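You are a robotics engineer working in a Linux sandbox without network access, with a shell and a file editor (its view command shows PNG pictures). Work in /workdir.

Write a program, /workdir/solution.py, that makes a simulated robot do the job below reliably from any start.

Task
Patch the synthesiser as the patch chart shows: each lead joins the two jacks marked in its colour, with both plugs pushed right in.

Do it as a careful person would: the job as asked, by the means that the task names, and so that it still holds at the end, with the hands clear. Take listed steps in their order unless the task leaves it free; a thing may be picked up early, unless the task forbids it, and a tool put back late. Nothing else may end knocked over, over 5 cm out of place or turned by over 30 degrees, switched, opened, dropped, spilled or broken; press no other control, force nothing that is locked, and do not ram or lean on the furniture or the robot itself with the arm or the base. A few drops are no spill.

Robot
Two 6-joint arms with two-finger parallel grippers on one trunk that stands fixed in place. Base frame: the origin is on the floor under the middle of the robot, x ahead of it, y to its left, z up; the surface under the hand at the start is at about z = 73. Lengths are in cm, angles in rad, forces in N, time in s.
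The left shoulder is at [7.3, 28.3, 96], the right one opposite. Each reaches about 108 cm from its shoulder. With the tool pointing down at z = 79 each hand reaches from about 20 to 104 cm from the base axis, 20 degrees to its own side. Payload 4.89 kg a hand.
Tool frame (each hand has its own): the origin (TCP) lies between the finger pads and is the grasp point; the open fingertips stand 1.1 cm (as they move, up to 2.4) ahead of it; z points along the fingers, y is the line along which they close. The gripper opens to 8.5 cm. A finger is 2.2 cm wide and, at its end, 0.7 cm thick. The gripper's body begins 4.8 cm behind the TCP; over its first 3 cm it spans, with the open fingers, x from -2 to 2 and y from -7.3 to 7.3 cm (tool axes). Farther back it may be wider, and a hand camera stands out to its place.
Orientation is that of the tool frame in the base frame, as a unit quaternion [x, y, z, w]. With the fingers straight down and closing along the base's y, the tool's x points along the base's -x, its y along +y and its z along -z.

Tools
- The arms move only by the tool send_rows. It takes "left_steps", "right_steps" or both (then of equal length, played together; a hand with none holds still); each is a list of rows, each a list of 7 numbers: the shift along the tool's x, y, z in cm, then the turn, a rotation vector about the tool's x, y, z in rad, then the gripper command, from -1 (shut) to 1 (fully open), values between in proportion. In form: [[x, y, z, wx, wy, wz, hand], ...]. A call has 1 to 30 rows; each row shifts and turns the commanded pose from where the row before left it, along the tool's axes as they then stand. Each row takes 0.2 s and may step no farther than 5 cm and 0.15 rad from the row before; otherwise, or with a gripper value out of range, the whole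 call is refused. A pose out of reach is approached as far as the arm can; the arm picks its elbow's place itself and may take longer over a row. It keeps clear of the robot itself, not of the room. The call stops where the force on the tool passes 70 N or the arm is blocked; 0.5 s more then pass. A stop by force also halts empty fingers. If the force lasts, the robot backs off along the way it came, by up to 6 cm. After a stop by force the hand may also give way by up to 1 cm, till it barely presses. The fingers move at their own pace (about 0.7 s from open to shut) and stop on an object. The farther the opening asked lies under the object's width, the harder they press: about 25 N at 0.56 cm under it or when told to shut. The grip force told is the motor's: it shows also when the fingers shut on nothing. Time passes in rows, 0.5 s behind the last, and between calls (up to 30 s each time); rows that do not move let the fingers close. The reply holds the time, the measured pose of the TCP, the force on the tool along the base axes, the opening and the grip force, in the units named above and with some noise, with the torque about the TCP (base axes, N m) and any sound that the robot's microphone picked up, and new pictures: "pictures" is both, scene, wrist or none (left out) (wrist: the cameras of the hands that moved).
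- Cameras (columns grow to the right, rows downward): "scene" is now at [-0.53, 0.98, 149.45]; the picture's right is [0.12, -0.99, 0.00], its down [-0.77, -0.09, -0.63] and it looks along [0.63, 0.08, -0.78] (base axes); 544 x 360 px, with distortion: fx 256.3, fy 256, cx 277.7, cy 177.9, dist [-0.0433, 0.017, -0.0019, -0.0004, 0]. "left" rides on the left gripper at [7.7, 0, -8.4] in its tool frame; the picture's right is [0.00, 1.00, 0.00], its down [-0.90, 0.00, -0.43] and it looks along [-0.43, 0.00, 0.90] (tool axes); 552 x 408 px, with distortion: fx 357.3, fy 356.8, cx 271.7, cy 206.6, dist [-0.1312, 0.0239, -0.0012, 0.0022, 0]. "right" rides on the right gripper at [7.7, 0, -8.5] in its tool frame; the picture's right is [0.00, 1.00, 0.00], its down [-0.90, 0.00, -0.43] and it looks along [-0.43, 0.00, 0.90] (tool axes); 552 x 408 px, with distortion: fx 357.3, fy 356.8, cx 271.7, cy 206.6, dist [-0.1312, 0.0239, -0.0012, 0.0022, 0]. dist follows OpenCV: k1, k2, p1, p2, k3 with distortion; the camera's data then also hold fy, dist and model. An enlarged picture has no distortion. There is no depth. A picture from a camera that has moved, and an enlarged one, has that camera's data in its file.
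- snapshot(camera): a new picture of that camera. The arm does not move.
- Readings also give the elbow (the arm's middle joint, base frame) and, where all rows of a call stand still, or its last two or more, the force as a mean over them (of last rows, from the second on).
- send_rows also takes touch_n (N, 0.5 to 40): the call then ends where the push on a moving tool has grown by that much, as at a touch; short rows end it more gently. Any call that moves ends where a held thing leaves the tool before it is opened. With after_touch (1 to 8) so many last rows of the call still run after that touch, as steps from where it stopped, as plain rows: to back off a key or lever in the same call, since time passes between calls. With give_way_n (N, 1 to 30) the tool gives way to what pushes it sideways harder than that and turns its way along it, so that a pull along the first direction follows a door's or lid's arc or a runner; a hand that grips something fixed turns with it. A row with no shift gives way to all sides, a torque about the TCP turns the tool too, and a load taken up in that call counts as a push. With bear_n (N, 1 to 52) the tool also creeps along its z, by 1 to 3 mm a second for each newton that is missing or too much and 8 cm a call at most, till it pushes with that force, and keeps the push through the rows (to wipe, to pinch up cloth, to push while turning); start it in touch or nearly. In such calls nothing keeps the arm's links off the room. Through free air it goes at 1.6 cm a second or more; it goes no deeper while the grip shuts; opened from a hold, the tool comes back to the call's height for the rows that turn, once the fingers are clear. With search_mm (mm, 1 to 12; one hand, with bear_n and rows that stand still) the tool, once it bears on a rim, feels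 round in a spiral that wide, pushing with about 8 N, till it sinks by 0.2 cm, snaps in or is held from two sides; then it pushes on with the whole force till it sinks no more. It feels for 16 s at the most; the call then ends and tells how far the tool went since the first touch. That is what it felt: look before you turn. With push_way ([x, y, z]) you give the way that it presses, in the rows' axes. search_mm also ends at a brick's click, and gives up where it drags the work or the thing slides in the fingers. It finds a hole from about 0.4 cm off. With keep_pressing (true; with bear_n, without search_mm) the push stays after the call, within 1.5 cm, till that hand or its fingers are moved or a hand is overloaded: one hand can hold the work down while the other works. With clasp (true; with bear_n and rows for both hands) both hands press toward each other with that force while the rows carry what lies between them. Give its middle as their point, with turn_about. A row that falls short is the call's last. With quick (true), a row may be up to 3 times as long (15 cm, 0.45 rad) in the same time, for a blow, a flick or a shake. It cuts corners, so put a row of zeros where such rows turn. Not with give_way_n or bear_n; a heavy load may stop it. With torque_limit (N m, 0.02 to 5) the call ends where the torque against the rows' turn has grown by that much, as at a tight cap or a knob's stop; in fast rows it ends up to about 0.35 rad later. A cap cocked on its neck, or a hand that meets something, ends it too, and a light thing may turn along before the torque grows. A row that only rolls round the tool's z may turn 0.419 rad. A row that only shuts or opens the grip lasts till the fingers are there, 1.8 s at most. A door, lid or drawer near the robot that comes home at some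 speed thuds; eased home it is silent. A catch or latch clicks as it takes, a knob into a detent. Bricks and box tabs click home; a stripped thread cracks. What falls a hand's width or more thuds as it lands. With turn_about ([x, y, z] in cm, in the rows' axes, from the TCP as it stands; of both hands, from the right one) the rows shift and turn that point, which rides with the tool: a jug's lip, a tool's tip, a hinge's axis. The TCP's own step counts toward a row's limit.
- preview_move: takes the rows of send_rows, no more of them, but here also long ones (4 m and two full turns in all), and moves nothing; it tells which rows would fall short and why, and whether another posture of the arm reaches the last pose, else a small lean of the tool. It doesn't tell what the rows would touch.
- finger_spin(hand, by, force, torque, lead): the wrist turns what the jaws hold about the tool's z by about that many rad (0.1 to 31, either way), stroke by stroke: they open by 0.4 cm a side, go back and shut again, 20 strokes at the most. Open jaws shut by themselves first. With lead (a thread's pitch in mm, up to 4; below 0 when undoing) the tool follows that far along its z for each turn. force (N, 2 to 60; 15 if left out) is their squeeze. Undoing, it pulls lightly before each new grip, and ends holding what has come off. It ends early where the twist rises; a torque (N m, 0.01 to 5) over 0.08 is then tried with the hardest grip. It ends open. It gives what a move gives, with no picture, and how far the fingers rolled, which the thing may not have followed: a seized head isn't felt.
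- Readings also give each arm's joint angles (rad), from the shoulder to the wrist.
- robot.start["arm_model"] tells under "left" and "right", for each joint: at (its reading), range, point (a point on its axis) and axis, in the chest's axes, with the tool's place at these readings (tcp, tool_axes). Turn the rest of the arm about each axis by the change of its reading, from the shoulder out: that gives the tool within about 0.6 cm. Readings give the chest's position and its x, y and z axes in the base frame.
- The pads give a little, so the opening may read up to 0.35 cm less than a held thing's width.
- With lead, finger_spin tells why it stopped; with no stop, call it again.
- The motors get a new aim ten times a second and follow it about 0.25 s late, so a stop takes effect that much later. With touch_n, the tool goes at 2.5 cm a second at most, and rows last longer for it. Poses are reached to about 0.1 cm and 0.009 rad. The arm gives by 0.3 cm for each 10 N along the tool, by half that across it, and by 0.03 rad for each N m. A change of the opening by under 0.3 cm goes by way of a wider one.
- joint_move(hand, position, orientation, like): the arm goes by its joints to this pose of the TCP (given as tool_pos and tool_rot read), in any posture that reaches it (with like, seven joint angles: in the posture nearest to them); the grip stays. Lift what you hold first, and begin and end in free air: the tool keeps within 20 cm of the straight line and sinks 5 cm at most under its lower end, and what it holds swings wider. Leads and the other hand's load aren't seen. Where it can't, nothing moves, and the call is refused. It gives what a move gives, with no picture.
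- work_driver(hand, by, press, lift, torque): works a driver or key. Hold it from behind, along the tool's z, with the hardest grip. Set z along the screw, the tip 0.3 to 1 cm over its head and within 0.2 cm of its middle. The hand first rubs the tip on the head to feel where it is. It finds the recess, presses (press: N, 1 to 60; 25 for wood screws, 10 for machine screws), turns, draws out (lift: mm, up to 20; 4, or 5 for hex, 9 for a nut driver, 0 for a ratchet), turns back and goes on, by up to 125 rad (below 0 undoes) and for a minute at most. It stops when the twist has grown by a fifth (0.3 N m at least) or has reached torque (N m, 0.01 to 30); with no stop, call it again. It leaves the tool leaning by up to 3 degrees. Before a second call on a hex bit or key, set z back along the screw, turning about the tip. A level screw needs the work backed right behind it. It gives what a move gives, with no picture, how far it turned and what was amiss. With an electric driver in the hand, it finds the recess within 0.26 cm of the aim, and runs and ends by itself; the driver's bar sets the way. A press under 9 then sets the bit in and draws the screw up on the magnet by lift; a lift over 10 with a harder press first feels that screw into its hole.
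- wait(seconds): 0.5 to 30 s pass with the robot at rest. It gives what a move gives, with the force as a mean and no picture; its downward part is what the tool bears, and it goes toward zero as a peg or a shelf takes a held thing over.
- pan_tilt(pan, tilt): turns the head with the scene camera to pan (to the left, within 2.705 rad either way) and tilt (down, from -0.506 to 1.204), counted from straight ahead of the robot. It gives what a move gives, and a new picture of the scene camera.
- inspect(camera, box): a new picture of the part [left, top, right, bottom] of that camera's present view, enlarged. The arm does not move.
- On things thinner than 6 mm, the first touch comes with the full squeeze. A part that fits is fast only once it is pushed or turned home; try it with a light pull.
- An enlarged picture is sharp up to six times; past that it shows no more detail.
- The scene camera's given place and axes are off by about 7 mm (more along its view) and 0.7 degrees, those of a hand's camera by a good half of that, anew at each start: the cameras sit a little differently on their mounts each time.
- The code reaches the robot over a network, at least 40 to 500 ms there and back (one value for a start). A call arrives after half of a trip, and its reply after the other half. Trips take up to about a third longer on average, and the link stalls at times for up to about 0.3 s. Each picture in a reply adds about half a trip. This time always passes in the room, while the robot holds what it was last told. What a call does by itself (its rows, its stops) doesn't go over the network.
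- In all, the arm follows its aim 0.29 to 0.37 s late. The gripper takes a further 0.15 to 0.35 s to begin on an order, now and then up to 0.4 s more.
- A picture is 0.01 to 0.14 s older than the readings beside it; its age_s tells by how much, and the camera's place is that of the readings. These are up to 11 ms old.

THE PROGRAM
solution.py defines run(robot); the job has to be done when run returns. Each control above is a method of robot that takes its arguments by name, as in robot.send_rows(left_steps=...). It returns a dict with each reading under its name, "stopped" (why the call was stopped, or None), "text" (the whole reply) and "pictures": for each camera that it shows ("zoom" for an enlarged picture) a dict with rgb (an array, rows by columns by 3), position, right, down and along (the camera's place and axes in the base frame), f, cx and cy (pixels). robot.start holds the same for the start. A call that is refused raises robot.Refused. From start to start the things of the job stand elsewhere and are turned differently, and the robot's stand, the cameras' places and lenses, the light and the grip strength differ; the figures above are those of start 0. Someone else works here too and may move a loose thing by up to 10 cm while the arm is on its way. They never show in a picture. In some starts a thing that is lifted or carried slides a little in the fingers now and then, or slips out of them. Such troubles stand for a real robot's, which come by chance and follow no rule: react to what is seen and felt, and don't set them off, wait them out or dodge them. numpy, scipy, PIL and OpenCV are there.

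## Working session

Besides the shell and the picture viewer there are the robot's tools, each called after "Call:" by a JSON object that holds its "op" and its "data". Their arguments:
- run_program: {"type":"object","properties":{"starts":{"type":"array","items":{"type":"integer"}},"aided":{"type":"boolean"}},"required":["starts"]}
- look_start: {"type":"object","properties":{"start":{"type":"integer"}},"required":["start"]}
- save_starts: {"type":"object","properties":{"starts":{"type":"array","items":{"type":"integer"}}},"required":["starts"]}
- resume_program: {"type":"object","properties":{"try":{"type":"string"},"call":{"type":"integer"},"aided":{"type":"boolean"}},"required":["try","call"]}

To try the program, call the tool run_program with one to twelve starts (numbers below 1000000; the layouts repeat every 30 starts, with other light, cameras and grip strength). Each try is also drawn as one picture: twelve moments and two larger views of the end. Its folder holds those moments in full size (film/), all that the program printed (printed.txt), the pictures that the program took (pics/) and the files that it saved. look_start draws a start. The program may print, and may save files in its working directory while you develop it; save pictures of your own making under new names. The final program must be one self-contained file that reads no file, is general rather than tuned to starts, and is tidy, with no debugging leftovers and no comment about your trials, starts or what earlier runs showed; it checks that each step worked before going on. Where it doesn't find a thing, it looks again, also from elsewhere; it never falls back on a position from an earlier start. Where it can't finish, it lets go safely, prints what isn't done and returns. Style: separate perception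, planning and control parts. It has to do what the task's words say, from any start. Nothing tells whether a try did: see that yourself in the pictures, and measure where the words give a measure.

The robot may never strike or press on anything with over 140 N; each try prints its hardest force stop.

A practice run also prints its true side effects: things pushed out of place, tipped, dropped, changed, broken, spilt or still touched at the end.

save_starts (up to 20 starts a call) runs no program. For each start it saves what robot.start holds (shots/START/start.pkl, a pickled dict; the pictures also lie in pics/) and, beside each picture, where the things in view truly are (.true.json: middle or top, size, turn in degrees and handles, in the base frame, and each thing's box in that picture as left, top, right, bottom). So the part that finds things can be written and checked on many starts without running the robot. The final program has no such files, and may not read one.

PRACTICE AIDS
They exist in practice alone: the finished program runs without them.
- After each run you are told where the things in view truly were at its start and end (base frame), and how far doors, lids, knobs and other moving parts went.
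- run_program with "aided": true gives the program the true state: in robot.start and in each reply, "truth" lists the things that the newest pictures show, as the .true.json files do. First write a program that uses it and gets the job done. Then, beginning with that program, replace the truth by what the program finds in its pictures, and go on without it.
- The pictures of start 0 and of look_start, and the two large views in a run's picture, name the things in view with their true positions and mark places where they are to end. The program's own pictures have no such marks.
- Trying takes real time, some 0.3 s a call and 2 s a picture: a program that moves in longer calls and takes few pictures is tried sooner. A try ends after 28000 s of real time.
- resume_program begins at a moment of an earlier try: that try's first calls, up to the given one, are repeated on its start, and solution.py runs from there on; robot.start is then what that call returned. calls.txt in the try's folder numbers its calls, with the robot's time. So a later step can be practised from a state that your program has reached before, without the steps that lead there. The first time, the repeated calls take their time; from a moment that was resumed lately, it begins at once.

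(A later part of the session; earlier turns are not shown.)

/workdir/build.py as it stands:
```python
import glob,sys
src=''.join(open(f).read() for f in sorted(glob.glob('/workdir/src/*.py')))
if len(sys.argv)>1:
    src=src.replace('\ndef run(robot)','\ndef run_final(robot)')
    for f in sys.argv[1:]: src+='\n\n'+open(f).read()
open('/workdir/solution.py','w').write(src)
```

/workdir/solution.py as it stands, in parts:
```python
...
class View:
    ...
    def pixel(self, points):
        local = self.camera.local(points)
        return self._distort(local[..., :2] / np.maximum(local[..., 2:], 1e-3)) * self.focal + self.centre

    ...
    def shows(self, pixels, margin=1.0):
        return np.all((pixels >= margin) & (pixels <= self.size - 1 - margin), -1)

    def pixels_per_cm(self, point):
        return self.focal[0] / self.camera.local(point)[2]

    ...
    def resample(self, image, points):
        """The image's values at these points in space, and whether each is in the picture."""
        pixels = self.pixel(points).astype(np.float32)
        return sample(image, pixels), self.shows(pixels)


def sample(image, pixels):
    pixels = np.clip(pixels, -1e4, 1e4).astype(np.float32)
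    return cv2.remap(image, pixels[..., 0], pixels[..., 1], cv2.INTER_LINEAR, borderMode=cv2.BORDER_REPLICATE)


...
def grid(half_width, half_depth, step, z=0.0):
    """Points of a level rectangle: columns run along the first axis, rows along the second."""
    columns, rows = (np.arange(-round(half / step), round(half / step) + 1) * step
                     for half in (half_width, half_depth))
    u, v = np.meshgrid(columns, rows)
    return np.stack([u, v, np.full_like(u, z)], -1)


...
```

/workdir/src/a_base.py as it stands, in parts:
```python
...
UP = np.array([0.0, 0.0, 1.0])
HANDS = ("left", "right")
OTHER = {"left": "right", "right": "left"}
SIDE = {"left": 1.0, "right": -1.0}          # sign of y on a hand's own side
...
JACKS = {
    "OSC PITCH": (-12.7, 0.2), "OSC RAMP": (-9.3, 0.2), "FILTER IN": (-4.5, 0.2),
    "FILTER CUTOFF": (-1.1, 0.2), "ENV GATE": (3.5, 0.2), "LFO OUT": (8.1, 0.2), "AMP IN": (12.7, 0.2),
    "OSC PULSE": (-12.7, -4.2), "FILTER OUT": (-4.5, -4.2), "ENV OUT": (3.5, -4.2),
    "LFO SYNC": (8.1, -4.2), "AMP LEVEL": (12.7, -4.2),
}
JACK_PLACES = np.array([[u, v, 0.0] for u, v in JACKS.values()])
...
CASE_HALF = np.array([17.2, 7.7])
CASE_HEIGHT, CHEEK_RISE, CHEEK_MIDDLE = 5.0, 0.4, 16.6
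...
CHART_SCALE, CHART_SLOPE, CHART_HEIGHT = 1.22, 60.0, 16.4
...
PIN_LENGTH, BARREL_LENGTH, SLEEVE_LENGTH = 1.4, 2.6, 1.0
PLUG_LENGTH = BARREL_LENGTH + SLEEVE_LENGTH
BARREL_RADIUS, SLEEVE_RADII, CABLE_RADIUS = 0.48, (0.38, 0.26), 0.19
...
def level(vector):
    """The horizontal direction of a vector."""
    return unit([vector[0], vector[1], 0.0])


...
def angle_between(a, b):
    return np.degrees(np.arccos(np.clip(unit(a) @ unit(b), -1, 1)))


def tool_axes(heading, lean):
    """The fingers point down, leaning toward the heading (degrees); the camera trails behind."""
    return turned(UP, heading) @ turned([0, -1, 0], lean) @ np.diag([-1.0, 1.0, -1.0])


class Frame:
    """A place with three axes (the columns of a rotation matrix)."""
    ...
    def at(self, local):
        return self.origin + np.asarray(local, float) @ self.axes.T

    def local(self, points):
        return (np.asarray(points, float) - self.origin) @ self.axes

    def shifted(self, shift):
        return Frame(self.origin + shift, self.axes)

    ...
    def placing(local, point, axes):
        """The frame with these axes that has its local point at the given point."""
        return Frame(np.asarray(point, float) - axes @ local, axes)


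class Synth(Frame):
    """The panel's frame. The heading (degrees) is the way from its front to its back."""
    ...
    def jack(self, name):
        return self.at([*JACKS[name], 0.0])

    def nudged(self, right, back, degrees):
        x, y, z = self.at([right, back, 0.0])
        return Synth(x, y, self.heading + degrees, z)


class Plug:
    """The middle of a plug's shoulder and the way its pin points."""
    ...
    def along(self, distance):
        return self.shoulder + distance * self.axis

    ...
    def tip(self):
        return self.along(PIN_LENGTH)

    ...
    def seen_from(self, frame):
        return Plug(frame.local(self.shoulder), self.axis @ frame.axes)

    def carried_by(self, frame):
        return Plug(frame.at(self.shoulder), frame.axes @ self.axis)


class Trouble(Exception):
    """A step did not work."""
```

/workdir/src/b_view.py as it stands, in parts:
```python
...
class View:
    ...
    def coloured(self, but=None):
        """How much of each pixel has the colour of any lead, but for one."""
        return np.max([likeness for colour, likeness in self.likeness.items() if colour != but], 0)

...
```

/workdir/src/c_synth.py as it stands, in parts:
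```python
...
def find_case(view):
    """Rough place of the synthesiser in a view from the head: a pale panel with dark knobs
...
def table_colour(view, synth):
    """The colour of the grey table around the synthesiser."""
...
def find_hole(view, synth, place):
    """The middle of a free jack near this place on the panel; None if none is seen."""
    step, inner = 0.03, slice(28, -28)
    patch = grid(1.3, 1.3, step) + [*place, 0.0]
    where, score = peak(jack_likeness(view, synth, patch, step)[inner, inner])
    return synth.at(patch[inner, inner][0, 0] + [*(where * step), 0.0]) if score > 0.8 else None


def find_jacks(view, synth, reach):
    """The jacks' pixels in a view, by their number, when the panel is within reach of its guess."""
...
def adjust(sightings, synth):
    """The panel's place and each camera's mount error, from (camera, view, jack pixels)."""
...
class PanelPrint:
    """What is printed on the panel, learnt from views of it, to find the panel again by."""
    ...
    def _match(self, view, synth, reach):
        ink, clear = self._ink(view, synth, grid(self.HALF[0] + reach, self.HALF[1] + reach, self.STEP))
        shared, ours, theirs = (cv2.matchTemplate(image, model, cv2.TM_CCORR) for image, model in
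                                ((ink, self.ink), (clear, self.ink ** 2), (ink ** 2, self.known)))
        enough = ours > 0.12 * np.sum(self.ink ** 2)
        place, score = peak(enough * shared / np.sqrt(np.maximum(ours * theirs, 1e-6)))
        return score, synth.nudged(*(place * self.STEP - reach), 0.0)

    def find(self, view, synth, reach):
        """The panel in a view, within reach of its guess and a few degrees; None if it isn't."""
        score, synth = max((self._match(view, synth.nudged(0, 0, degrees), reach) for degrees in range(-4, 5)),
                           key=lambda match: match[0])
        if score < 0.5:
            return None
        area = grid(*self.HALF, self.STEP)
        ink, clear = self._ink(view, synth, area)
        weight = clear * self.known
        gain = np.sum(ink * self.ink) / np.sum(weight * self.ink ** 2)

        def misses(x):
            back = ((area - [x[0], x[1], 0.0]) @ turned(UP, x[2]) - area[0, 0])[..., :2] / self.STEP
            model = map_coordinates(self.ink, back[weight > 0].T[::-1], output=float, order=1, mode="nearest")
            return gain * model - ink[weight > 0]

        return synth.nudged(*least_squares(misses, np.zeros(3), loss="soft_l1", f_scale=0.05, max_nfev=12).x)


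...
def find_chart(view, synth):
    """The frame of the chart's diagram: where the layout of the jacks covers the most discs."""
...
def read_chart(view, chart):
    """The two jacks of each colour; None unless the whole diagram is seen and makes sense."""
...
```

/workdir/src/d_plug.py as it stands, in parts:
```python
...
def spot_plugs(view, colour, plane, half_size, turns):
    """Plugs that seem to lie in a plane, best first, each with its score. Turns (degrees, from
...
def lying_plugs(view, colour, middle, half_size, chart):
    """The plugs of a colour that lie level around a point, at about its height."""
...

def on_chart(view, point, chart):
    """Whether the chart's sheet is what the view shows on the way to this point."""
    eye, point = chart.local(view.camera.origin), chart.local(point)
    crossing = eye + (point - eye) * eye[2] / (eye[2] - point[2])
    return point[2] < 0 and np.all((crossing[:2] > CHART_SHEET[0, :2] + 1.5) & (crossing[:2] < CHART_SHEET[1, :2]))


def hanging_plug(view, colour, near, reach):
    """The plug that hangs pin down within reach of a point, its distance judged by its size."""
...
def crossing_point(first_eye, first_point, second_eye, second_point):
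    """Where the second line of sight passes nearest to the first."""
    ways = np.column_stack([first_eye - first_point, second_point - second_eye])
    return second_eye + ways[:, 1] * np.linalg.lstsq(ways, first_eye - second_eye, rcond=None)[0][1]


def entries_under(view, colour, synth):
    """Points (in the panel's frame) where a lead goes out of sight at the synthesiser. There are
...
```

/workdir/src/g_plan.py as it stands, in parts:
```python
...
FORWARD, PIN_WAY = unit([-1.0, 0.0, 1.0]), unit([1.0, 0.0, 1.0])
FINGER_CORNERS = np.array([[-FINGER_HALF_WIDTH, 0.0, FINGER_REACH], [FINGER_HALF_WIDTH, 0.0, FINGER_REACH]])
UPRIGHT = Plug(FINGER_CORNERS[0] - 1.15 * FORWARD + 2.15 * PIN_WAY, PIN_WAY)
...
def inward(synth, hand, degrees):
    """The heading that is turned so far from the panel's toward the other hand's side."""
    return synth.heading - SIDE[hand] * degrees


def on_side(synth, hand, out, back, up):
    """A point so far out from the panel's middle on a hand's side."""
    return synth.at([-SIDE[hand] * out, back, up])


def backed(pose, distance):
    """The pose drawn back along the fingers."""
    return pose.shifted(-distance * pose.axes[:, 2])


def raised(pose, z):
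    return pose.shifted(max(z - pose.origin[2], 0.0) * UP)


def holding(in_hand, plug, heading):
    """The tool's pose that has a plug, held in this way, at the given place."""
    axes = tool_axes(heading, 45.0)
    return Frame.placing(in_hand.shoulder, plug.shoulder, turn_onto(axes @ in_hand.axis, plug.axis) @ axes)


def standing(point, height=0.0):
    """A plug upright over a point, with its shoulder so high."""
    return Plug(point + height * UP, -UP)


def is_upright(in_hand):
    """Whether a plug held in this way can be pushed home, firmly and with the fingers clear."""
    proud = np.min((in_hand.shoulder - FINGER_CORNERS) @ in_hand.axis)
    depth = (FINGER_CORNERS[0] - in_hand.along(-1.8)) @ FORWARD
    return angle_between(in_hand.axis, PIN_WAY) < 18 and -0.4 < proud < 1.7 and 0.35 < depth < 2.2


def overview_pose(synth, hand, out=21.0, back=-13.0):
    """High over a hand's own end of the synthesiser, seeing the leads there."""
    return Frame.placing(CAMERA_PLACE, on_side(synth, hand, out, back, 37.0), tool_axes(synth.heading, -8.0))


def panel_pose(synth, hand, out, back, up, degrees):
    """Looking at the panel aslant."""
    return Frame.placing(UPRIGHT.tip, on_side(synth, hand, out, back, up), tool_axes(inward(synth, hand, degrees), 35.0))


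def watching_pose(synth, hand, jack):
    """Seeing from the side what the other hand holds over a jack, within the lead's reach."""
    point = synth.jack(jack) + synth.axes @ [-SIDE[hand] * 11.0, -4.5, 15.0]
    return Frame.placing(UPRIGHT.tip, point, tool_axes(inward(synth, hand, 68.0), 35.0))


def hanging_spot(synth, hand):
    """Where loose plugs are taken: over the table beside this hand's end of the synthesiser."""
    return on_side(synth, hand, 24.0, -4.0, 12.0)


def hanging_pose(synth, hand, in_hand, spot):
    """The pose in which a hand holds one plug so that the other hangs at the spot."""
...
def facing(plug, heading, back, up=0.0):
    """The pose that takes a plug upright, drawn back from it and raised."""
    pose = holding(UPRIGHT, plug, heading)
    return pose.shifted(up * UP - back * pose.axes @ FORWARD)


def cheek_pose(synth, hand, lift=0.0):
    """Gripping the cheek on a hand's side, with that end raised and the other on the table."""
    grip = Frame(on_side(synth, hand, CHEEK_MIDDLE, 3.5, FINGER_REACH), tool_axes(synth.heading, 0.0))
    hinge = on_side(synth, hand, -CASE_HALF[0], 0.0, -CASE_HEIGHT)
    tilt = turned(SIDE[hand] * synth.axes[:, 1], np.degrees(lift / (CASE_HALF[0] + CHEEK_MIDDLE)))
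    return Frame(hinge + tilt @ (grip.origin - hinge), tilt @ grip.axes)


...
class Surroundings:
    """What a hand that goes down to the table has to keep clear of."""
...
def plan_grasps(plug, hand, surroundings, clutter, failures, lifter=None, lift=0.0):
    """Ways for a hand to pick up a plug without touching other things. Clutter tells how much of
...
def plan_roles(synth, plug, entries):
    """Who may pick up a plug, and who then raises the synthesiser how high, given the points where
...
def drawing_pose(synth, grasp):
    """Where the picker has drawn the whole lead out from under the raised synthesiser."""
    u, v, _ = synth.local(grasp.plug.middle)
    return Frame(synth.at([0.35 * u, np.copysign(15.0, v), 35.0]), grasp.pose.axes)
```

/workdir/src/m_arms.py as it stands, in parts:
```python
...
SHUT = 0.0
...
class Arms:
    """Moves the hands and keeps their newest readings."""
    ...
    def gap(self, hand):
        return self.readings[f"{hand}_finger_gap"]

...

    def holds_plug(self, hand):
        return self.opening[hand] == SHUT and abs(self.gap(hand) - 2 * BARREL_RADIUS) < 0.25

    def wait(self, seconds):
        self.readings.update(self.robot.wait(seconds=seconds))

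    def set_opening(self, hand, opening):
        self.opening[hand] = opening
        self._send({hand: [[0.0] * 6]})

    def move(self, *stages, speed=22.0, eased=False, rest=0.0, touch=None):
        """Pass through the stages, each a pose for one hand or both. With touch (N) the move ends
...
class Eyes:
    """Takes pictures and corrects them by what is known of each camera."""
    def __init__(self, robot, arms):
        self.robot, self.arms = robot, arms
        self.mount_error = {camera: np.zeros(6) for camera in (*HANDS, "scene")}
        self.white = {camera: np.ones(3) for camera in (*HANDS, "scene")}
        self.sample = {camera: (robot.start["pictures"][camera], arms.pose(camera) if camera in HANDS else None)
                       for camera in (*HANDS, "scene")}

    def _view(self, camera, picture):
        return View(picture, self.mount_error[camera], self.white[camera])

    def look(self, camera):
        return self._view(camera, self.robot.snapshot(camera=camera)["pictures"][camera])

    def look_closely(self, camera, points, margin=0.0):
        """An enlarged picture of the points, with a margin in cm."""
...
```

```bash
cd /workdir && cat > src/p_job.py <<'E'


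# ======================================================================================
# Control: the job
# ======================================================================================

TRAVEL_Z = 103.0                     # above the standing leads
MOST_TROUBLES = 8                    # for each lead, in each round


class Bench:
    """Finds the synthesiser, the chart and the leads, and keeps track of them."""

    def __init__(self, robot, arms, eyes):
        self.robot, self.arms, self.eyes = robot, arms, eyes
        self.synth = self.chart = self.panel_print = None
        self.side_of = {}

    def survey(self):
        """Find the synthesiser, set the hands' cameras right by its jacks and read the chart."""
        scene = self._search_from_head()
        self.eyes.white["scene"] = table_colour(scene, self.synth)
        patch = self._read_from_head()
        sightings = []
        for pose_of, reach in ((overview_pose, 4.0), (front_pose, 1.5), (end_pose, 1.0)):
            self.arms.move({hand: pose_of(self.synth, hand) for hand in HANDS})
            for hand in HANDS:
                view = self.eyes.look(hand)
                if pose_of is overview_pose:
                    self.eyes.white[hand] = table_colour(view, self.synth)
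                    self._note_sides(hand, self.eyes.corrected(hand, view))
                jacks = find_jacks(view, self.synth, reach)
                if len(jacks) < 5:
                    raise Trouble(f"the {hand} camera does not see the jacks")
                sightings.append((hand, view, jacks))
            self.synth, errors, miss = adjust(sightings, self.synth)
            if miss > 0.5:
                raise Trouble("the views of the jacks do not agree")
            self.eyes.mount_error.update(errors)
        fronts = [self.eyes.corrected(hand, view) for hand, view, _ in sightings[2:4]]
        self.panel_print = PanelPrint(fronts, self.synth)
        for view in fronts:
            if patch is None:
                self.chart = find_chart(view, self.synth)
                patch = read_chart(view, self.chart)
        if patch is None:
            raise Trouble("the chart cannot be read")
        return patch

    def _search_from_head(self):
        self.arms.move({hand: raised(self.arms.pose(hand), TRAVEL_Z) for hand in HANDS},
                       {hand: aside_pose(hand) for hand in HANDS})
        for pan in (None, 0.0, 0.4, -0.4):
            if pan is not None:
                self.eyes.turn_head(pan, 0.85)
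            view = self.eyes.look("scene")
            synth = find_case(view)
            if synth is not None:
                self.synth = synth
                return view
        raise Trouble("the synthesiser is not in sight")

    def _read_from_head(self):
        self.chart = find_chart(self.eyes.look("scene"), self.synth)
        view = self.eyes.look_closely("scene", self.chart.at(CHART_SCALE * JACK_PLACES), 10.0)
        self.chart = find_chart(view, self.synth)
        return read_chart(view, self.chart)

    def _note_sides(self, hand, view):
        area = self.synth.at(grid(18.0, 20.0, 0.2, -CASE_HEIGHT) + [-SIDE[hand] * 18.0, 0.0, 0.0])
        for colour, likeness in view.likeness.items():
            plan = np.multiply(*view.resample(likeness, area))
            self.side_of.setdefault(colour, {})[hand] = cv2.morphologyEx(plan, cv2.MORPH_TOPHAT, np.ones((9, 9))).sum()

    def track(self, view):
        """Bring the synthesiser's place up to date; tells how far it has moved."""
        found = self.panel_print.find(view, self.synth, 2.0)
        if found is None:
            found = self.panel_print.search(view, self.synth)
        if found is None:
            raise Lost("the synthesiser is not where it was")
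        moved = np.abs(found.at(JACK_PLACES) - self.synth.at(JACK_PLACES)).max()
        self.synth = found
        return moved

    def find_again(self):
        """Search for the synthesiser afresh; the hands have to be empty."""
        z = self.synth.origin[2]
        self._search_from_head()
        self.synth = Synth(*self.synth.origin[:2], self.synth.heading, z)

    def stand_by(self):
        self.arms.move({hand: raised(self.arms.pose(hand), TRAVEL_Z - 4.0) for hand in HANDS},
                       {hand: overview_pose(self.synth, hand) for hand in HANDS})

    def views_of_table(self, colour):
        """Views in which a lead may lie, the likeliest first, each with the middle of what it shows."""
        hands = sorted(HANDS, key=lambda hand: -self.side_of[colour][hand])
        self.stand_by()
        for out, back in ((21.0, -13.0), (25.0, 5.0), (14.0, -24.0), (40.0, -10.0)):
            for hand in hands:
                if (out, back) != (21.0, -13.0):
                    self.arms.move({hand: overview_pose(self.synth, hand, out, back),
                                    OTHER[hand]: overview_pose(self.synth, OTHER[hand], 28.0)})
                view = self.eyes.look(hand)
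                if (out, back) == (21.0, -13.0):
                    self.track(view)
                yield view, on_side(self.synth, hand, out, back + 15.0, BARREL_RADIUS - CASE_HEIGHT)


class Job:
    """Patches one lead after the other, choosing each step by what the hands hold."""

    def __init__(self, robot):
        self.arms = Arms(robot)
        self.eyes = Eyes(robot, self.arms)
        self.bench = Bench(robot, self.arms, self.eyes)
        self.in_hand = {}                # hand: its plug, in the tool's frame
        self.seated = {}                 # jack: colour of the plug in it
        self.drawn_out = set()           # colours of leads that have been off the table
        self.failed_grasps = []
        self.spot = None                 # where loose plugs hang to be taken

    @property
    def synth(self):
        return self.bench.synth

    # ---- one lead

    def patch_lead(self, colour, ends):
        """Join the jacks of ends, (hand, jack) in turn; tells whether that worked."""
        troubles = 0
        while any(jack not in self.seated for _, jack in ends):
            try:
                self.next_step(colour, ends)
            except Trouble as trouble:
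                print(f"{colour} lead: {trouble}")
                troubles += 1
                self.recover(trouble)
                if troubles >= MOST_TROUBLES:
                    self.put_down()
                    return False
        return True

    def next_step(self, colour, ends):
        holders = [hand for hand in HANDS if self.arms.holds(hand)]
        ready = [hand for hand in holders if self.arms.holds_barrel(hand) and is_upright(self.in_hand[hand])]
        done = [(hand, jack) for hand, jack in ends if jack in self.seated]
        waiting = [(hand, jack) for hand, jack in ends if jack not in self.seated]
        if all(hand in ready for hand, _ in waiting):
            self.plug_in(colour, *waiting[0])
        elif done:
            self.pull_out(colour, *done[0])
        elif not holders:
            self.pick_up(colour)
        elif len(holders) == 1:
            self.take_loose_plug(colour, OTHER[holders[0]])
        else:
            self.let_hang(next(hand for hand in HANDS if hand not in ready))

    # ---- from the table

    def pick_up(self, colour):
        grasp, overview = self.choose_grasp(colour)
        hand = grasp.hand
        self.failed_grasps.append(grasp)
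        self.arms.opening[hand] = grasp.opening
        if grasp.lifter:
            self.arms.opening[grasp.lifter] = 2.4
        other = waiting_pose(self.synth, OTHER[hand]) if grasp.lifter else overview_pose(self.synth, OTHER[hand])
        self.arms.move({hand: raised(backed(grasp.pose, 14.0), TRAVEL_Z), OTHER[hand]: other},
                       {hand: backed(grasp.pose, 14.0)}, {hand: backed(grasp.pose, 5.0)})
        view = self.eyes.look_closely(hand, [grasp.plug.middle], 4.0)
        plug = resting_plug(view, colour, grasp.plug)
        if plug is None:
            raise Trouble("the plug is no longer where it was seen")
        self.failed_grasps.pop()
        grasps = self.grasps_of(colour, view, plug, hand, grasp.lifter, grasp.lift)
        grasps = [new for new in grasps if Rotation.from_matrix(new.pose.axes.T @ grasp.pose.axes).magnitude() < 0.3]
        self.failed_grasps.append(grasp)
        if not grasps:
            raise Trouble("there is no room around the plug")
        grasp = min(grasps, key=lambda new: new.cost)
        self.arms.opening[hand] = grasp.opening
        self.arms.move({hand: backed(grasp.pose, 3.0)}, {hand: grasp.pose.shifted(1.3 * UP)}, speed=8.0)
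        self.arms.move({hand: grasp.pose.shifted(0.03 * UP)}, speed=1.3, touch=4.0)
        self.arms.set_opening(hand, SHUT)
        if not self.arms.holds_barrel(hand):
            self.arms.set_opening(hand, grasp.opening)
            raise Trouble("the fingers missed the plug")
        self.in_hand[hand] = plug.seen_from(self.arms.pose(hand))
        if grasp.lifter:
            self.draw_out(grasp)
        else:
            self.arms.move({hand: backed(grasp.pose, 4.0)}, {hand: backed(grasp.pose, 4.0).shifted(6.0 * UP)}, speed=10.0)
        self.failed_grasps.clear()
        self.drawn_out.add(colour)
        self.spot = hanging_spot(self.synth, hand)

    def grasps_of(self, colour, view, plug, hand, lifter, lift):
        others = view.coloured(but=colour)
        surroundings = Surroundings(self.synth, self.bench.chart, bool(self.seated), lifter, lift)
        return plan_grasps(plug, hand, surroundings, lambda points: view.resample(others, points)[0].mean(),
                           self.failed_grasps, lifter, lift)

    def choose_grasp(self, colour):
        for view, middle in self.bench.views_of_table(colour):
            plugs = lying_plugs(view, colour, middle, (36.0, 32.0), self.bench.chart)
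            entries = [] if colour in self.drawn_out or not plugs else entries_under(view, colour, self.synth)
            grasps = [grasp for plug in plugs for role in plan_roles(self.synth, plug, entries)
                      for grasp in self.grasps_of(colour, view, plug, *role)]
            if grasps:
                return min(grasps, key=lambda grasp: grasp.cost), view
        raise Trouble("no plug of it is in sight with room around it")

    def draw_out(self, grasp):
        """Raise the end of the synthesiser, draw the lead out from under it and set it down."""
        lifter = grasp.lifter
        self.arms.move({grasp.hand: backed(grasp.pose, 0.4)})
        self.arms.move({lifter: raised(cheek_pose(self.synth, lifter), TRAVEL_Z - 6.0)},
                       {lifter: cheek_pose(self.synth, lifter).shifted(7.0 * UP)})
        self.bench.track(self.eyes.look(lifter))
        grip = cheek_pose(self.synth, lifter)
        self.arms.move({lifter: grip.shifted(0.9 * UP)}, speed=10.0)
        self.arms.move({lifter: grip.shifted(-0.15 * UP)}, speed=1.0, touch=4.0)
        self.arms.set_opening(lifter, SHUT)
        try:
            if abs(self.arms.gap(lifter) - 2 * (CASE_HALF[0] - CHEEK_MIDDLE)) > 0.25:
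                raise Trouble("the fingers missed the cheek of the synthesiser")
            arc = [{lifter: cheek_pose(self.synth, lifter, share * grasp.lift)} for share in (0.5, 1.0)]
            self.arms.move(*arc, speed=2.5)
            if self.arms.move({grasp.hand: drawing_pose(self.synth, grasp)}, speed=2.5, touch=6.0):
                raise Trouble("the lead is caught")
        finally:
            if self.arms.holds(lifter):
                self.arms.move({lifter: cheek_pose(self.synth, lifter, 0.5 * grasp.lift)},
                               {lifter: cheek_pose(self.synth, lifter, 0.6)}, speed=2.5)
                self.arms.move({lifter: grip.shifted(-0.2 * UP)}, speed=1.0)
            self.arms.set_opening(lifter, 2.4)
            self.arms.move({lifter: grip.shifted(8.0 * UP)}, {lifter: waiting_pose(self.synth, lifter)})

    # ---- from hand to hand

    def take_loose_plug(self, colour, hand):
        """Hang the lead from the other hand and take its lower plug upright."""
        holder = OTHER[hand]
        hanging = hanging_pose(self.synth, holder, self.in_hand[holder], self.spot)
        if np.linalg.norm(hanging.origin - self.arms.pose(holder).origin) > 2.0:
            self.arms.move({holder: hanging}, speed=20.0, eased=True)
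        self.arms.opening[hand] = 6.0
        first = facing(standing(self.spot, -BARREL_LENGTH / 2), inward(self.synth, hand, 18.0), 11.0, 4.0)
        self.arms.move({hand: first}, rest=0.6)
        plug = hanging_plug(self.eyes.look(hand), colour, self.spot, 10.0)
        if plug is None:
            raise Trouble("the hanging plug is not in sight")
        aslant, plug = self.watch_till_still(colour, hand, plug)
        heading = inward(self.synth, hand, 45.0)
        self.arms.move({hand: facing(standing(plug.middle, -BARREL_LENGTH / 2), heading, 6.0)})
        ahead, seen = self.watch_till_still(colour, hand, plug, once=True)
        middle = crossing_point(aslant.camera.origin, plug.middle, ahead.camera.origin, seen.middle)
        plug, agreement = fit_plug([aslant, ahead], colour, Plug(middle + seen.shoulder - seen.middle, seen.axis),
                                   1.0, 0.5)
        if agreement < 0.9:
            raise Trouble("the views of the hanging plug do not agree")
        self.arms.move({hand: facing(plug, heading, 3.0)}, {hand: facing(plug, heading, 0.0)}, speed=8.0)
        self.arms.set_opening(hand, SHUT)
        if not self.arms.holds_barrel(hand):
            self.arms.set_opening(hand, 6.0)
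            self.arms.move({hand: facing(plug, heading, 8.0)})
            raise Trouble("the fingers missed the hanging plug")
        self.in_hand[hand] = plug.seen_from(self.arms.pose(hand))

    def watch_till_still(self, colour, hand, plug, once=False):
        """A close view of a hanging plug that has stopped swinging, and the plug as it shows it."""
        for _ in range(6):
            view = self.eyes.look_closely(hand, [plug.middle], 4.0)
            seen = hanging_plug(view, colour, plug.middle, 2.5)
            if seen is None:
                raise Trouble("the hanging plug is out of sight")
            seen, _ = fit_plug([view], colour, seen, 1.0, 0.3)
            swing = np.linalg.norm(view.pixel(seen.middle) - view.pixel(plug.middle)) / view.pixels_per_cm(seen.middle)
            plug = seen
            if once or swing < 0.2:
                break
            self.arms.wait(1.2)
        return view, plug

    def let_hang(self, hand):
        """While the other hand holds the lead up, let go of a plug that is not held upright."""
        holder, heading = OTHER[hand], inward(self.synth, hand, 45.0)
        axes = tool_axes(heading, 30.0)
        outward = -SIDE[hand] * self.synth.axes[:, 0]
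        plugs = {side: self.in_hand[side].carried_by(self.arms.pose(side)).middle for side in HANDS}
        passing = plugs[holder] + 14.0 * outward + np.clip(plugs[hand][2] - plugs[holder][2], -14.0, 14.0) * UP
        release = Frame.placing(self.in_hand[hand].middle, self.spot + 9.0 * UP - 5.0 * level(axes[:, 2]), axes)
        self.arms.move({hand: Frame.placing(self.in_hand[hand].middle, passing, axes)},
                       {hand: release, holder: hanging_pose(self.synth, holder, self.in_hand[holder], self.spot)},
                       speed=14.0)
        self.arms.set_opening(hand, 6.0)
        self.arms.move({hand: release.shifted(-7.0 * level(axes[:, 2]))})

    # ---- into the jacks

    def plug_in(self, colour, hand, jack):
        watcher, heading = OTHER[hand], inward(self.synth, hand, 10.0)

        def over(point, height):
            return holding(self.in_hand[hand], standing(point, PIN_LENGTH + height), heading)

        def staged():
            return {hand: backed(over(self.synth.jack(jack), 2.0), 7.5), watcher: watching_pose(self.synth, watcher, jack)}

        self.arms.move(*route(self.synth, {side: self.arms.pose(side) for side in HANDS}, staged()), speed=18.0)
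        if self.bench.track(self.eyes.look(hand)) > 0.8:
            self.arms.move(staged())
        for nudge in ((0.0, 0.0), (0.0, 0.0), (0.0, 0.15), (0.0, -0.15)):
            self.arms.move({hand: over(self.synth.jack(jack), 2.0)}, speed=10.0)
            hole = self.measure(colour, hand, jack) + self.synth.axes @ [*nudge, 0.0]
            self.arms.move({hand: over(hole, 0.9)}, speed=5.0)
            self.arms.move({hand: over(hole, 0.3)}, speed=3.0)
            self.arms.move({hand: over(hole, -0.5)}, speed=1.0, touch=5.0)
            if self.plug_of(hand).tip[2] < hole[2] - 0.3:
                break
            print(f"{colour} lead: the pin met the rim of {jack}")
        else:
            raise Trouble(f"the pin does not enter {jack}")
        self.push_home(colour, hand, hole, heading)
        self.seated[jack] = colour
        self.leave_plug(hand)

    def plug_of(self, hand):
        return self.in_hand[hand].carried_by(self.arms.pose(hand))

    def measure(self, colour, hand, jack):
        """See from two sides how a hand holds its plug over a jack; gives the jack's middle."""
        plug, pose = self.plug_of(hand), self.arms.pose(hand)
        own = self.eyes.look_closely(hand, [self.synth.jack(jack), plug.along(-PLUG_LENGTH)], 1.0)
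        side = self.eyes.look_closely(OTHER[hand], [plug.tip, plug.along(-PLUG_LENGTH)], 1.5)
        plug, agreement = fit_plug([own, side], colour, plug, 1.0, 0.3, holder=pose)
        self.in_hand[hand] = plug.seen_from(pose) if agreement > 0.8 else Plug(np.zeros(3), -PIN_WAY)
        if not is_upright(self.in_hand[hand]):
            self.arms.move({hand: backed(pose, 8.0)})
            raise Trouble("the plug has slid in the fingers")
        hole = find_hole(own, self.synth, JACKS[jack])
        return self.synth.jack(jack) if hole is None else hole

    def push_home(self, colour, hand, hole, heading):
        """Push a plug whose pin is in the jack till it is seen to sit on the panel."""
        for _ in range(3):
            plug, pose = self.plug_of(hand), self.arms.pose(hand)
            room = min(pose.at(FINGER_CORNERS)[:, 2].min(), plug.shoulder[2]) - hole[2]
            self.arms.move({hand: pose.shifted(-(room + 0.33) * UP)}, speed=1.5, rest=0.6)
            view = self.eyes.look_closely(hand, [hole, hole + PLUG_LENGTH * UP], 1.0)
            plug, agreement = fit_plug([view], colour, standing(hole), [0.05, 0.05, 1.0], 0.03, self.arms.pose(hand))
            if agreement > 0.8 and plug.shoulder[2] < hole[2] + 0.12:
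                return
            print(f"{colour} lead: the plug is not right in yet")
            self.arms.set_opening(hand, 1.7)
            self.arms.move({hand: holding(UPRIGHT, standing(hole, plug.shoulder[2] - hole[2]), heading)}, speed=3.0)
            self.arms.set_opening(hand, SHUT)
            self.in_hand[hand] = plug.seen_from(self.arms.pose(hand))
        raise Trouble("the plug does not go right in")

    def leave_plug(self, hand):
        self.arms.set_opening(hand, 1.7)
        pose = self.arms.pose(hand)
        clear = pose.shifted(1.8 * UP - 4.0 * level(pose.axes[:, 2]))
        self.arms.move({hand: clear}, {hand: backed(clear, 8.0)}, speed=10.0)

    def pull_out(self, colour, hand, jack):
        raise Trouble("not yet")

    def recover(self, trouble):
        self.arms.wait(0.5)
        for hand in HANDS:
            if self.arms.opening[hand] == SHUT and not self.arms.holds(hand):
                self.arms.set_opening(hand, 2.4)

    def put_down(self):
        pass

    def run(self):
        patch = self.bench.survey()
        for colour, ends in plan_order(patch):
            if not self.patch_lead(colour, ends):
                return


def run(robot):
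    Job(robot).run()
E
python3 - <<'E'
s=open('/workdir/src/g_plan.py').read()
old=s[s.index('def panel_pose'):s.index('def watching_pose')]
s=s.replace(old,'''def aside_pose(hand):
    """Out of the head camera's way."""
    return Frame([52.0, SIDE[hand] * 46.0, 112.0], tool_axes(0.0, 0.0))


def front_pose(synth, hand):
    """Looking at the panel from the front."""
    return Frame.placing(UPRIGHT.tip, on_side(synth, hand, 10.0, -9.0, 14.0), tool_axes(inward(synth, hand, 15.0), 35.0))


def end_pose(synth, hand):
    """Looking at the panel from a hand's own end."""
    return Frame.placing(UPRIGHT.tip, on_side(synth, hand, 15.0, -5.0, 9.0), tool_axes(inward(synth, hand, 65.0), 35.0))


def waiting_pose(synth, hand):
    """Over and outside a hand's cheek, leaving the front to the other hand."""
    return Frame(on_side(synth, hand, 25.0, 5.0, 22.0), tool_axes(synth.heading, 0.0))


def route(synth, starts, goals):
    """Stages that take both hands to their goals, in front of the standing leads and over them."""
    if max(np.linalg.norm(goals[hand].origin - starts[hand].origin) for hand in HANDS) < 6.0:
        return [goals]
    between = {}
    for hand in HANDS:
        u, v, z = synth.local(goals[hand].origin)
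        between[hand] = Frame(synth.at([u, min(v, -12.0), max(z, 14.0)]), goals[hand].axes)
    return [between, goals]


''')
open('/workdir/src/g_plan.py','w').write(s)
s=open('/workdir/src/a_base.py').read()
s=s.replace('''    """A step did not work."""
''','''    """A step did not work."""


class Lost(Trouble):
    """The synthesiser has to be searched for."""
''')
open('/workdir/src/a_base.py','w').write(s)
s=open('/workdir/src/c_synth.py').read()
s=s.replace('''    def find(self, view, synth, reach):''','''    def search(self, view, synth):
        """The panel in a view, when it may have been moved by a hand's width; None if it isn't."""
        score, synth = max((self._match(view, synth.nudged(0, 0, degrees), 12.0) for degrees in range(-30, 31, 2)),
                           key=lambda match: match[0])
        return self.find(view, synth, 1.0) if score > 0.5 else None

    def find(self, view, synth, reach):''')
open('/workdir/src/c_synth.py','w').write(s)
s=open('/workdir/src/d_plug.py').read()
s=s.replace('''def on_chart(''','''def resting_plug(view, colour, seen):
    """A lying plug again in a close view, which also tells its height; None if it has gone."""
    for _, guess in spot_plugs(view, colour, Frame(seen.middle, np.eye(3)), (3.0, 3.0), range(0, 360, 10))[:1]:
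        plug, agreement = fit_plug([view], colour, guess, [1.0, 1.0, 0.05], [0.3, 0.3, 0.03])
        if agreement > 0.85:
            return plug
    return None


def on_chart(''')
open('/workdir/src/d_plug.py','w').write(s)
s=open('/workdir/src/m_arms.py').read()
old=s[s.index('    def holds_plug'):s.index('    def wait')]
s=s.replace(old,'''    def holds(self, hand):
        return self.opening[hand] == SHUT and self.gap(hand) > 0.2

    def holds_barrel(self, hand):
        return self.holds(hand) and abs(self.gap(hand) - 2 * BARREL_RADIUS) < 0.2

''')
s=s.replace('''{camera: np.ones(3) for''','''{camera: np.full(3, 150.0) for''')
s=s.replace('''    def look(self''','''    def corrected(self, camera, view):
        return self._view(camera, view.picture)

    def turn_head(self, pan, tilt):
        self.sample["scene"] = self.robot.pan_tilt(pan=pan, tilt=tilt)["pictures"]["scene"], None

    def look(self''')
open('/workdir/src/m_arms.py','w').write(s)
E
cat > exp/trace.py <<'E'
# development tracing
import pickle, time as _time, inspect as _inspect, traceback as _tb
np.set_printoptions(precision=2,suppress=True,linewidth=200)
_LOG=open('trace.txt','w'); _J={'truth':[],'n':0,'t':0}
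def LOG(*a): print(f"[{_J['n']:3d} {_J['t']:6.1f}]",*a,file=_LOG,flush=True)
class _Spy:
    def __init__(s,r): s._r=r; s.start=r.start; s.Refused=r.Refused
    def __getattr__(s,n):
        f=getattr(s._r,n)
        def g(**k):
            rep=f(**k); _J['n']+=1; _J['t']=rep.get('time_s',_J['t'])
            if rep.get('pictures') and 'truth' in rep: _J['truth']=rep['truth']
            fr=[x.function for x in _inspect.stack(0)[1:7] if x.function not in('_send','w','g','move','look','look_closely','set_opening')][:1]
            if n=='send_rows':
                hs=[h for h in HANDS if h+'_steps' in k]
                LOG('  ',fr[0],len(k[hs[0]+'_steps']),*[f"{h[0].upper()} {rep[h+'_tool_pos']} F{rep[h+'_force']} g{rep[h+'_finger_gap']}" for h in hs],rep['stopped'] or '')
                if 'short' in rep['text'] or 'reach' in rep['text']: LOG('     TEXT',rep['text'].split('\n')[-1][:300])
            else: LOG('  ',fr[0],n,k)
            return rep
        return g
def _true(colour,p):
    T=[t for t in _J['truth'] if t['name']==colour+' patch plug']
    if not T: return ''
    t=min(T,key=lambda t:np.linalg.norm(t['centre']-p.along(-1.1)))
    return f"err {p.along(-1.1)-t['centre']} tilt {angle_between(p.axis,-UP):.1f}/{t.get('tilt')}"
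_fit=fit_plug
def fit_plug(views,colour,guess,*a,**k):
    p,ag=_fit(views,colour,guess,*a,**k)
    LOG('fit',_inspect.stack(0)[1].function,len(views),colour,p.shoulder,p.axis,'moved',p.middle-guess.middle,f'ag {ag:.3f}',_true(colour,p)); return p,ag
_hole=find_hole
def _wrap(cls,name,after=None):
    f=getattr(cls,name)
    def w(s,*a,**k):
        LOG('>',name,*[x for x in a if isinstance(x,(str,Exception))])
        r=f(s,*a,**k)
        if after: LOG('<',name,after(s,r,*a))
        return r
    setattr(cls,name,w)
def _inh(s,h):
    p=s.in_hand[h]; return f"in hand d {(p.shoulder-UPRIGHT.shoulder)@np.column_stack([FORWARD,[0,1,0],PIN_WAY])} ang {np.degrees(p.axis@np.column_stack([FORWARD,[0,1,0]]))}"
for _n in ['pick_up','draw_out','let_hang','plug_in','push_home','pull_out','recover','put_down']: _wrap(Job,_n)
_wrap(Job,'take_loose_plug',lambda s,r,c,h:_inh(s,h)+f' spot off {s.plug_of(h).middle-s.spot}')
_wrap(Job,'measure',lambda s,r,c,h,j:_inh(s,h)+f' hole {s.synth.local(r)[:2]-JACKS[j]}')
_wrap(Bench,'track',lambda s,r,v:f'{r:.2f} {s.synth.origin} {s.synth.heading:.2f}')
_wrap(Bench,'survey',lambda s,r:f'{s.synth.origin} {s.synth.heading:.2f} chart {s.synth.local(s.chart.origin)} {len(r)} {s.side_of}')
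_cg=Job.choose_grasp
def _cg2(s,c):
    r=_cg(s,c); g=r[0] if isinstance(r,tuple) else r
    LOG('grasp',c,g.hand,g.lifter,g.lift,s.synth.local(g.pose.origin),'z',g.pose.axes[:,2],g.opening,round(g.cost,2)); return r
Job.choose_grasp=_cg2
E
cat > exp/go.py <<'E'
def run(robot):
    try: run_final(_Spy(robot))
    except Exception: LOG(_tb.format_exc()); print(_tb.format_exc())
    print('cpu',round(_time.process_time()),'t',_J['t'])
E
cat > exp/two.py <<'E'
_po=plan_order
def plan_order(p): return _po(p)[:2]
MOST_TROUBLES=3
E
python3 build.py exp/trace.py exp/two.py exp/go.py; python3 -m pyflakes solution.py 2>/dev/null | head; python3 -c "import ast;ast.parse(open('solution.py').read())"
```

```text
(no output)
```

Call:
{"op": "run_program", "data": {"starts": [0,11,18], "aided": true}}

```text
start 0: the program ran to its end; ended at 65 s after 43 calls; force stops 0; side effects: patch red b is still touched; picture: runs/014_start0/film.png
truly, at the start (base frame, cm): red patch lead middle [74.3, 32.0, 73.2]; red patch plug middle [58.1, 29.9, 73.5], turned 93.0 degrees; red patch plug middle [90.4, 34.3, 73.5], turned -122.0 degrees; yellow patch lead middle [69.1, 31.1, 73.4]; yellow patch plug middle [53.1, 34.8, 73.5], turned -103.0 degrees; yellow patch plug middle [85.3, 28.9, 73.5], turned 87.0 degrees; blue patch lead middle [75.1, -19.7, 73.5]; blue patch plug middle [67.3, -32.7, 74.2], turned 27.0 degrees; blue patch plug middle [89.3, -14.7, 73.5], turned 89.0 degrees; green patch lead middle [61.9, -11.9, 73.2]; green patch plug middle [46.3, -16.9, 73.5], turned 109.0 degrees; green patch plug middle [77.5, -7.0, 73.5], turned -75.0 degrees; purple patch lead middle [77.1, -21.5, 73.2]; purple patch plug middle [61.0, -24.3, 73.5],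 turned -83.0 degrees; purple patch plug middle [93.3, -18.6, 73.5], turned 102.0 degrees; synthesiser oscillator knob middle [63.6, 20.3, 78.7], turned to 0.0 degrees (shut 0.0, open 280.0)
truly, at the end (base frame, cm): red patch lead middle [55.5, 34.4, 106.5]; red patch plug middle [54.7, 35.4, 90.3], turned -47.0 degrees; red patch plug middle [60.4, 28.8, 117.9], turned -79.0 degrees; yellow patch lead middle [69.3, 32.2, 73.3]; yellow patch plug middle [53.5, 36.2, 73.5], turned -121.0 degrees; yellow patch plug middle [85.6, 30.8, 73.5], turned 90.0 degrees; blue patch lead middle [75.1, -19.7, 73.5]; green patch lead middle [61.9, -11.9, 73.2]; green patch plug middle [77.5, -7.0, 73.5], turned -75.0 degrees; synthesiser oscillator knob middle [63.6, 20.3, 78.7], turned to 0.0 degrees (shut 0.0, open 280.0); synthesiser filter knob middle [63.2, 12.1, 78.7], turned to 140.0 degrees (shut 0.0, open 280.0); synthesiser middle [58.6, 9.4, 75.7], turned -92.0 degrees; synthesiser envelope knob middle [63.0, 5.8, 78.7], turned to 0.0 degrees (shut 0.0, open 280.0); synthesiser modulator knob middle [62.8, 1.2, 78.7], turned to 140.0 degrees (shut 0.0, open 280.0); extra long block middle [71.8, 53.5, 78.2], turned -95.0 degrees; synthesiser amplifier knob middle [62.6, -3.4, 78.7], turned to 0.0 degrees (shut 0.0, open 280.0)
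truly, parts that move: synthesiser oscillator knob turns from 0 (shut) to 280 (open) degrees: 0 at the start, 0 to 0 on the way, 0 at the end; synthesiser amplifier knob turns from 0 (shut) to 280 (open) degrees: 0 at the start, 0 to 0 on the way, 0 at the end; synthesiser modulator knob turns from 0 (shut) to 280 (open) degrees: 140 at the start, 140 to 140 on the way, 140 at the end; synthesiser envelope knob turns from 0 (shut) to 280 (open) degrees: 0 at the start, 0 to 0 on the way, 0 at the end; synthesiser filter knob turns from 0 (shut) to 280 (open) degrees: 140 at the start, 140 to 140 on the way, 140 at the end
red lead: the move stopped: stopped in row 9 (right hand): the arm was blocked; the commanded pose is now the measured one
red lead: the hanging plug is out of sight
red lead: the hanging plug is out of sight
cpu 12 t 65.2

start 11: the program ran to its end; ended at 96 s after 51 calls; force stops 0; side effects: patch red a is still touched; picture: runs/014_start11/film.png
truly, at the start (base frame, cm): red patch lead middle [67.3, 24.1, 73.3]; red patch plug middle [50.9, 23.0, 73.5], turned 100.0 degrees; red patch plug middle [83.6, 24.8, 73.5], turned -88.0 degrees; yellow patch lead middle [65.8, 16.5, 73.2]; yellow patch plug middle [49.5, 14.6, 73.5], turned -86.0 degrees; yellow patch plug middle [82.1, 18.4, 73.5], turned 98.0 degrees; blue patch lead middle [69.2, -10.6, 73.2]; blue patch plug middle [52.9, -11.8, 73.5], turned 97.0 degrees; blue patch plug middle [85.6, -9.4, 73.5], turned 173.0 degrees; green patch lead middle [64.8, -16.8, 73.2]; green patch plug middle [48.4, -17.3, 73.5], turned 93.0 degrees; green patch plug middle [81.2, -16.4, 73.5], turned -91.0 degrees; purple patch lead middle [72.7, -18.9, 73.2];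 purple patch plug middle [56.3, -18.3, 73.5], turned -95.0 degrees; purple patch plug middle [89.1, -19.4, 73.5], turned 89.0 degrees; red t-shirt middle [68.9, -39.7, 74.0]
truly, at the end (base frame, cm): red patch lead middle [61.2, -15.4, 105.6]; red patch plug middle [57.9, -20.3, 118.3], turned 128.0 degrees; red patch plug middle [61.6, -14.6, 89.2], turned 53.0 degrees; yellow patch lead middle [65.8, 16.5, 73.3]; yellow patch plug middle [49.5, 14.6, 73.5], turned -89.0 degrees; yellow patch plug middle [82.1, 18.4, 73.5], turned 101.0 degrees; blue patch lead middle [69.2, -10.6, 73.2]; blue patch plug middle [52.9, -11.8, 73.5], turned 97.0 degrees; blue patch plug middle [85.6, -9.4, 73.5], turned 173.0 degrees; green patch lead middle [64.8, -16.8, 73.2]; green patch plug middle [48.4, -17.3, 73.5], turned 93.0 degrees; green patch plug middle [81.2, -16.4, 73.5], turned -91.0 degrees; purple patch lead middle [72.7, -18.9, 73.2]; purple patch plug middle [56.3, -18.3, 73.5], turned -95.0 degrees; purple patch plug middle [89.1, -19.4, 73.5], turned 89.0 degrees; synthesiser amplifier knob middle [69.8, -3.0, 78.7], turned to 0.0 degrees (shut 0.0, open 280.0)
truly, parts that move: synthesiser amplifier knob turns from 0 (shut) to 280 (open) degrees: 0 at the start, 0 to 0 on the way, 0 at the end; synthesiser oscillator knob turns from 0 (shut) to 280 (open) degrees: 0 at the start, 0 to 0 on the way, 0 at the end; synthesiser modulator knob turns from 0 (shut) to 280 (open) degrees: 140 at the start, 140 to 140 on the way, 140 at the end; synthesiser envelope knob turns from 0 (shut) to 280 (open) degrees: 0 at the start, 0 to 0 on the way, 0 at the end; synthesiser filter knob turns from 0 (shut) to 280 (open) degrees: 140 at the start, 140 to 140 on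 the way, 140 at the end
red lead: the hanging plug is out of sight
red lead: the views of the hanging plug do not agree
red lead: the views of the hanging plug do not agree
cpu 12 t 95.6

start 18: the program ran to its end; ended at 81 s after 45 calls; force stops 0; side effects: patch red a is still touched; picture: runs/014_start18/film.png
truly, at the start (base frame, cm): red patch lead middle [70.2, 36.0, 73.2]; red patch plug middle [53.8, 35.5, 73.5], turned 95.0 degrees; red patch plug middle [86.6, 36.5, 73.5], turned -97.0 degrees; yellow patch lead middle [60.2, 28.2, 73.3]; yellow patch plug middle [44.3, 24.3, 73.5], turned 106.0 degrees; yellow patch plug middle [76.1, 32.0, 73.5], turned -79.0 degrees; blue patch lead middle [62.3, -3.9, 73.2]; blue patch plug middle [45.9, -4.4, 73.5], turned 96.0 degrees; blue patch plug middle [78.7, -3.4, 73.5], turned 102.0 degrees; green patch lead middle [62.2, 0.8, 73.2]; green patch plug middle [45.8, 0.2, 73.5], turned 94.0 degrees; green patch plug middle [78.6, 1.4, 73.5], turned -90.0 degrees; purple patch lead middle [70.4, -18.4, 73.2]; purple patch plug middle [54.4, -14.9, 73.5], turned -105.0 degrees; purple patch plug middle [86.5, -21.7, 73.5], turned 80.0 degrees; synthesiser oscillator knob middle [67.6, 23.7, 78.7], turned to 0.0 degrees (shut 0.0, open 280.0)
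truly, at the end (base frame, cm): red patch lead middle [59.3, 37.0, 106.7]; red patch plug middle [54.5, 42.4, 117.4], turned -39.0 degrees; red patch plug middle [60.0, 36.0, 90.5], turned -54.0 degrees; yellow patch lead middle [60.2, 28.2, 73.3]; yellow patch plug middle [44.3, 24.3, 73.5], turned 106.0 degrees; yellow patch plug middle [76.1, 32.0, 73.5], turned -79.0 degrees; blue patch lead middle [62.3, -3.9, 73.2]; blue patch plug middle [45.9, -4.4, 73.5], turned 96.0 degrees; blue patch plug middle [78.7, -3.4, 73.5], turned 102.0 degrees; green patch lead middle [62.2, 0.8, 73.2]; green patch plug middle [45.8, 0.2, 73.5], turned 94.0 degrees; green patch plug middle [78.6, 1.4, 73.5], turned -90.0 degrees; synthesiser oscillator knob middle [67.6, 23.7, 78.7], turned to 0.0 degrees (shut 0.0, open 280.0); synthesiser filter knob middle [67.3, 15.5, 78.7], turned to 140.0 degrees (shut 0.0, open 280.0); synthesiser middle [62.7, 12.8, 75.7], turned -92.0 degrees; synthesiser envelope knob middle [67.1, 9.2, 78.7], turned to 0.0 degrees (shut 0.0, open 280.0)
truly, parts that move: synthesiser oscillator knob turns from 0 (shut) to 280 (open) degrees: 0 at the start, 0 to 0 on the way, 0 at the end; synthesiser amplifier knob turns from 0 (shut) to 280 (open) degrees: 0 at the start, 0 to 0 on the way, 0 at the end; synthesiser modulator knob turns from 0 (shut) to 280 (open) degrees: 140 at the start, 140 to 140 on the way, 140 at the end; synthesiser filter knob turns from 0 (shut) to 280 (open) degrees: 140 at the start, 140 to 140 on the way, 140 at the end; synthesiser envelope knob turns from 0 (shut) to 280 (open) degrees: 0 at the start, 0 to 0 on the way, 0 at the end
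red lead: the move stopped: stopped in row 9 (right hand): the arm was blocked; the commanded pose is now the measured one
red lead: the views of the hanging plug do not agree
red lead: the views of the hanging plug do not agree
cpu 15 t 80.6
```

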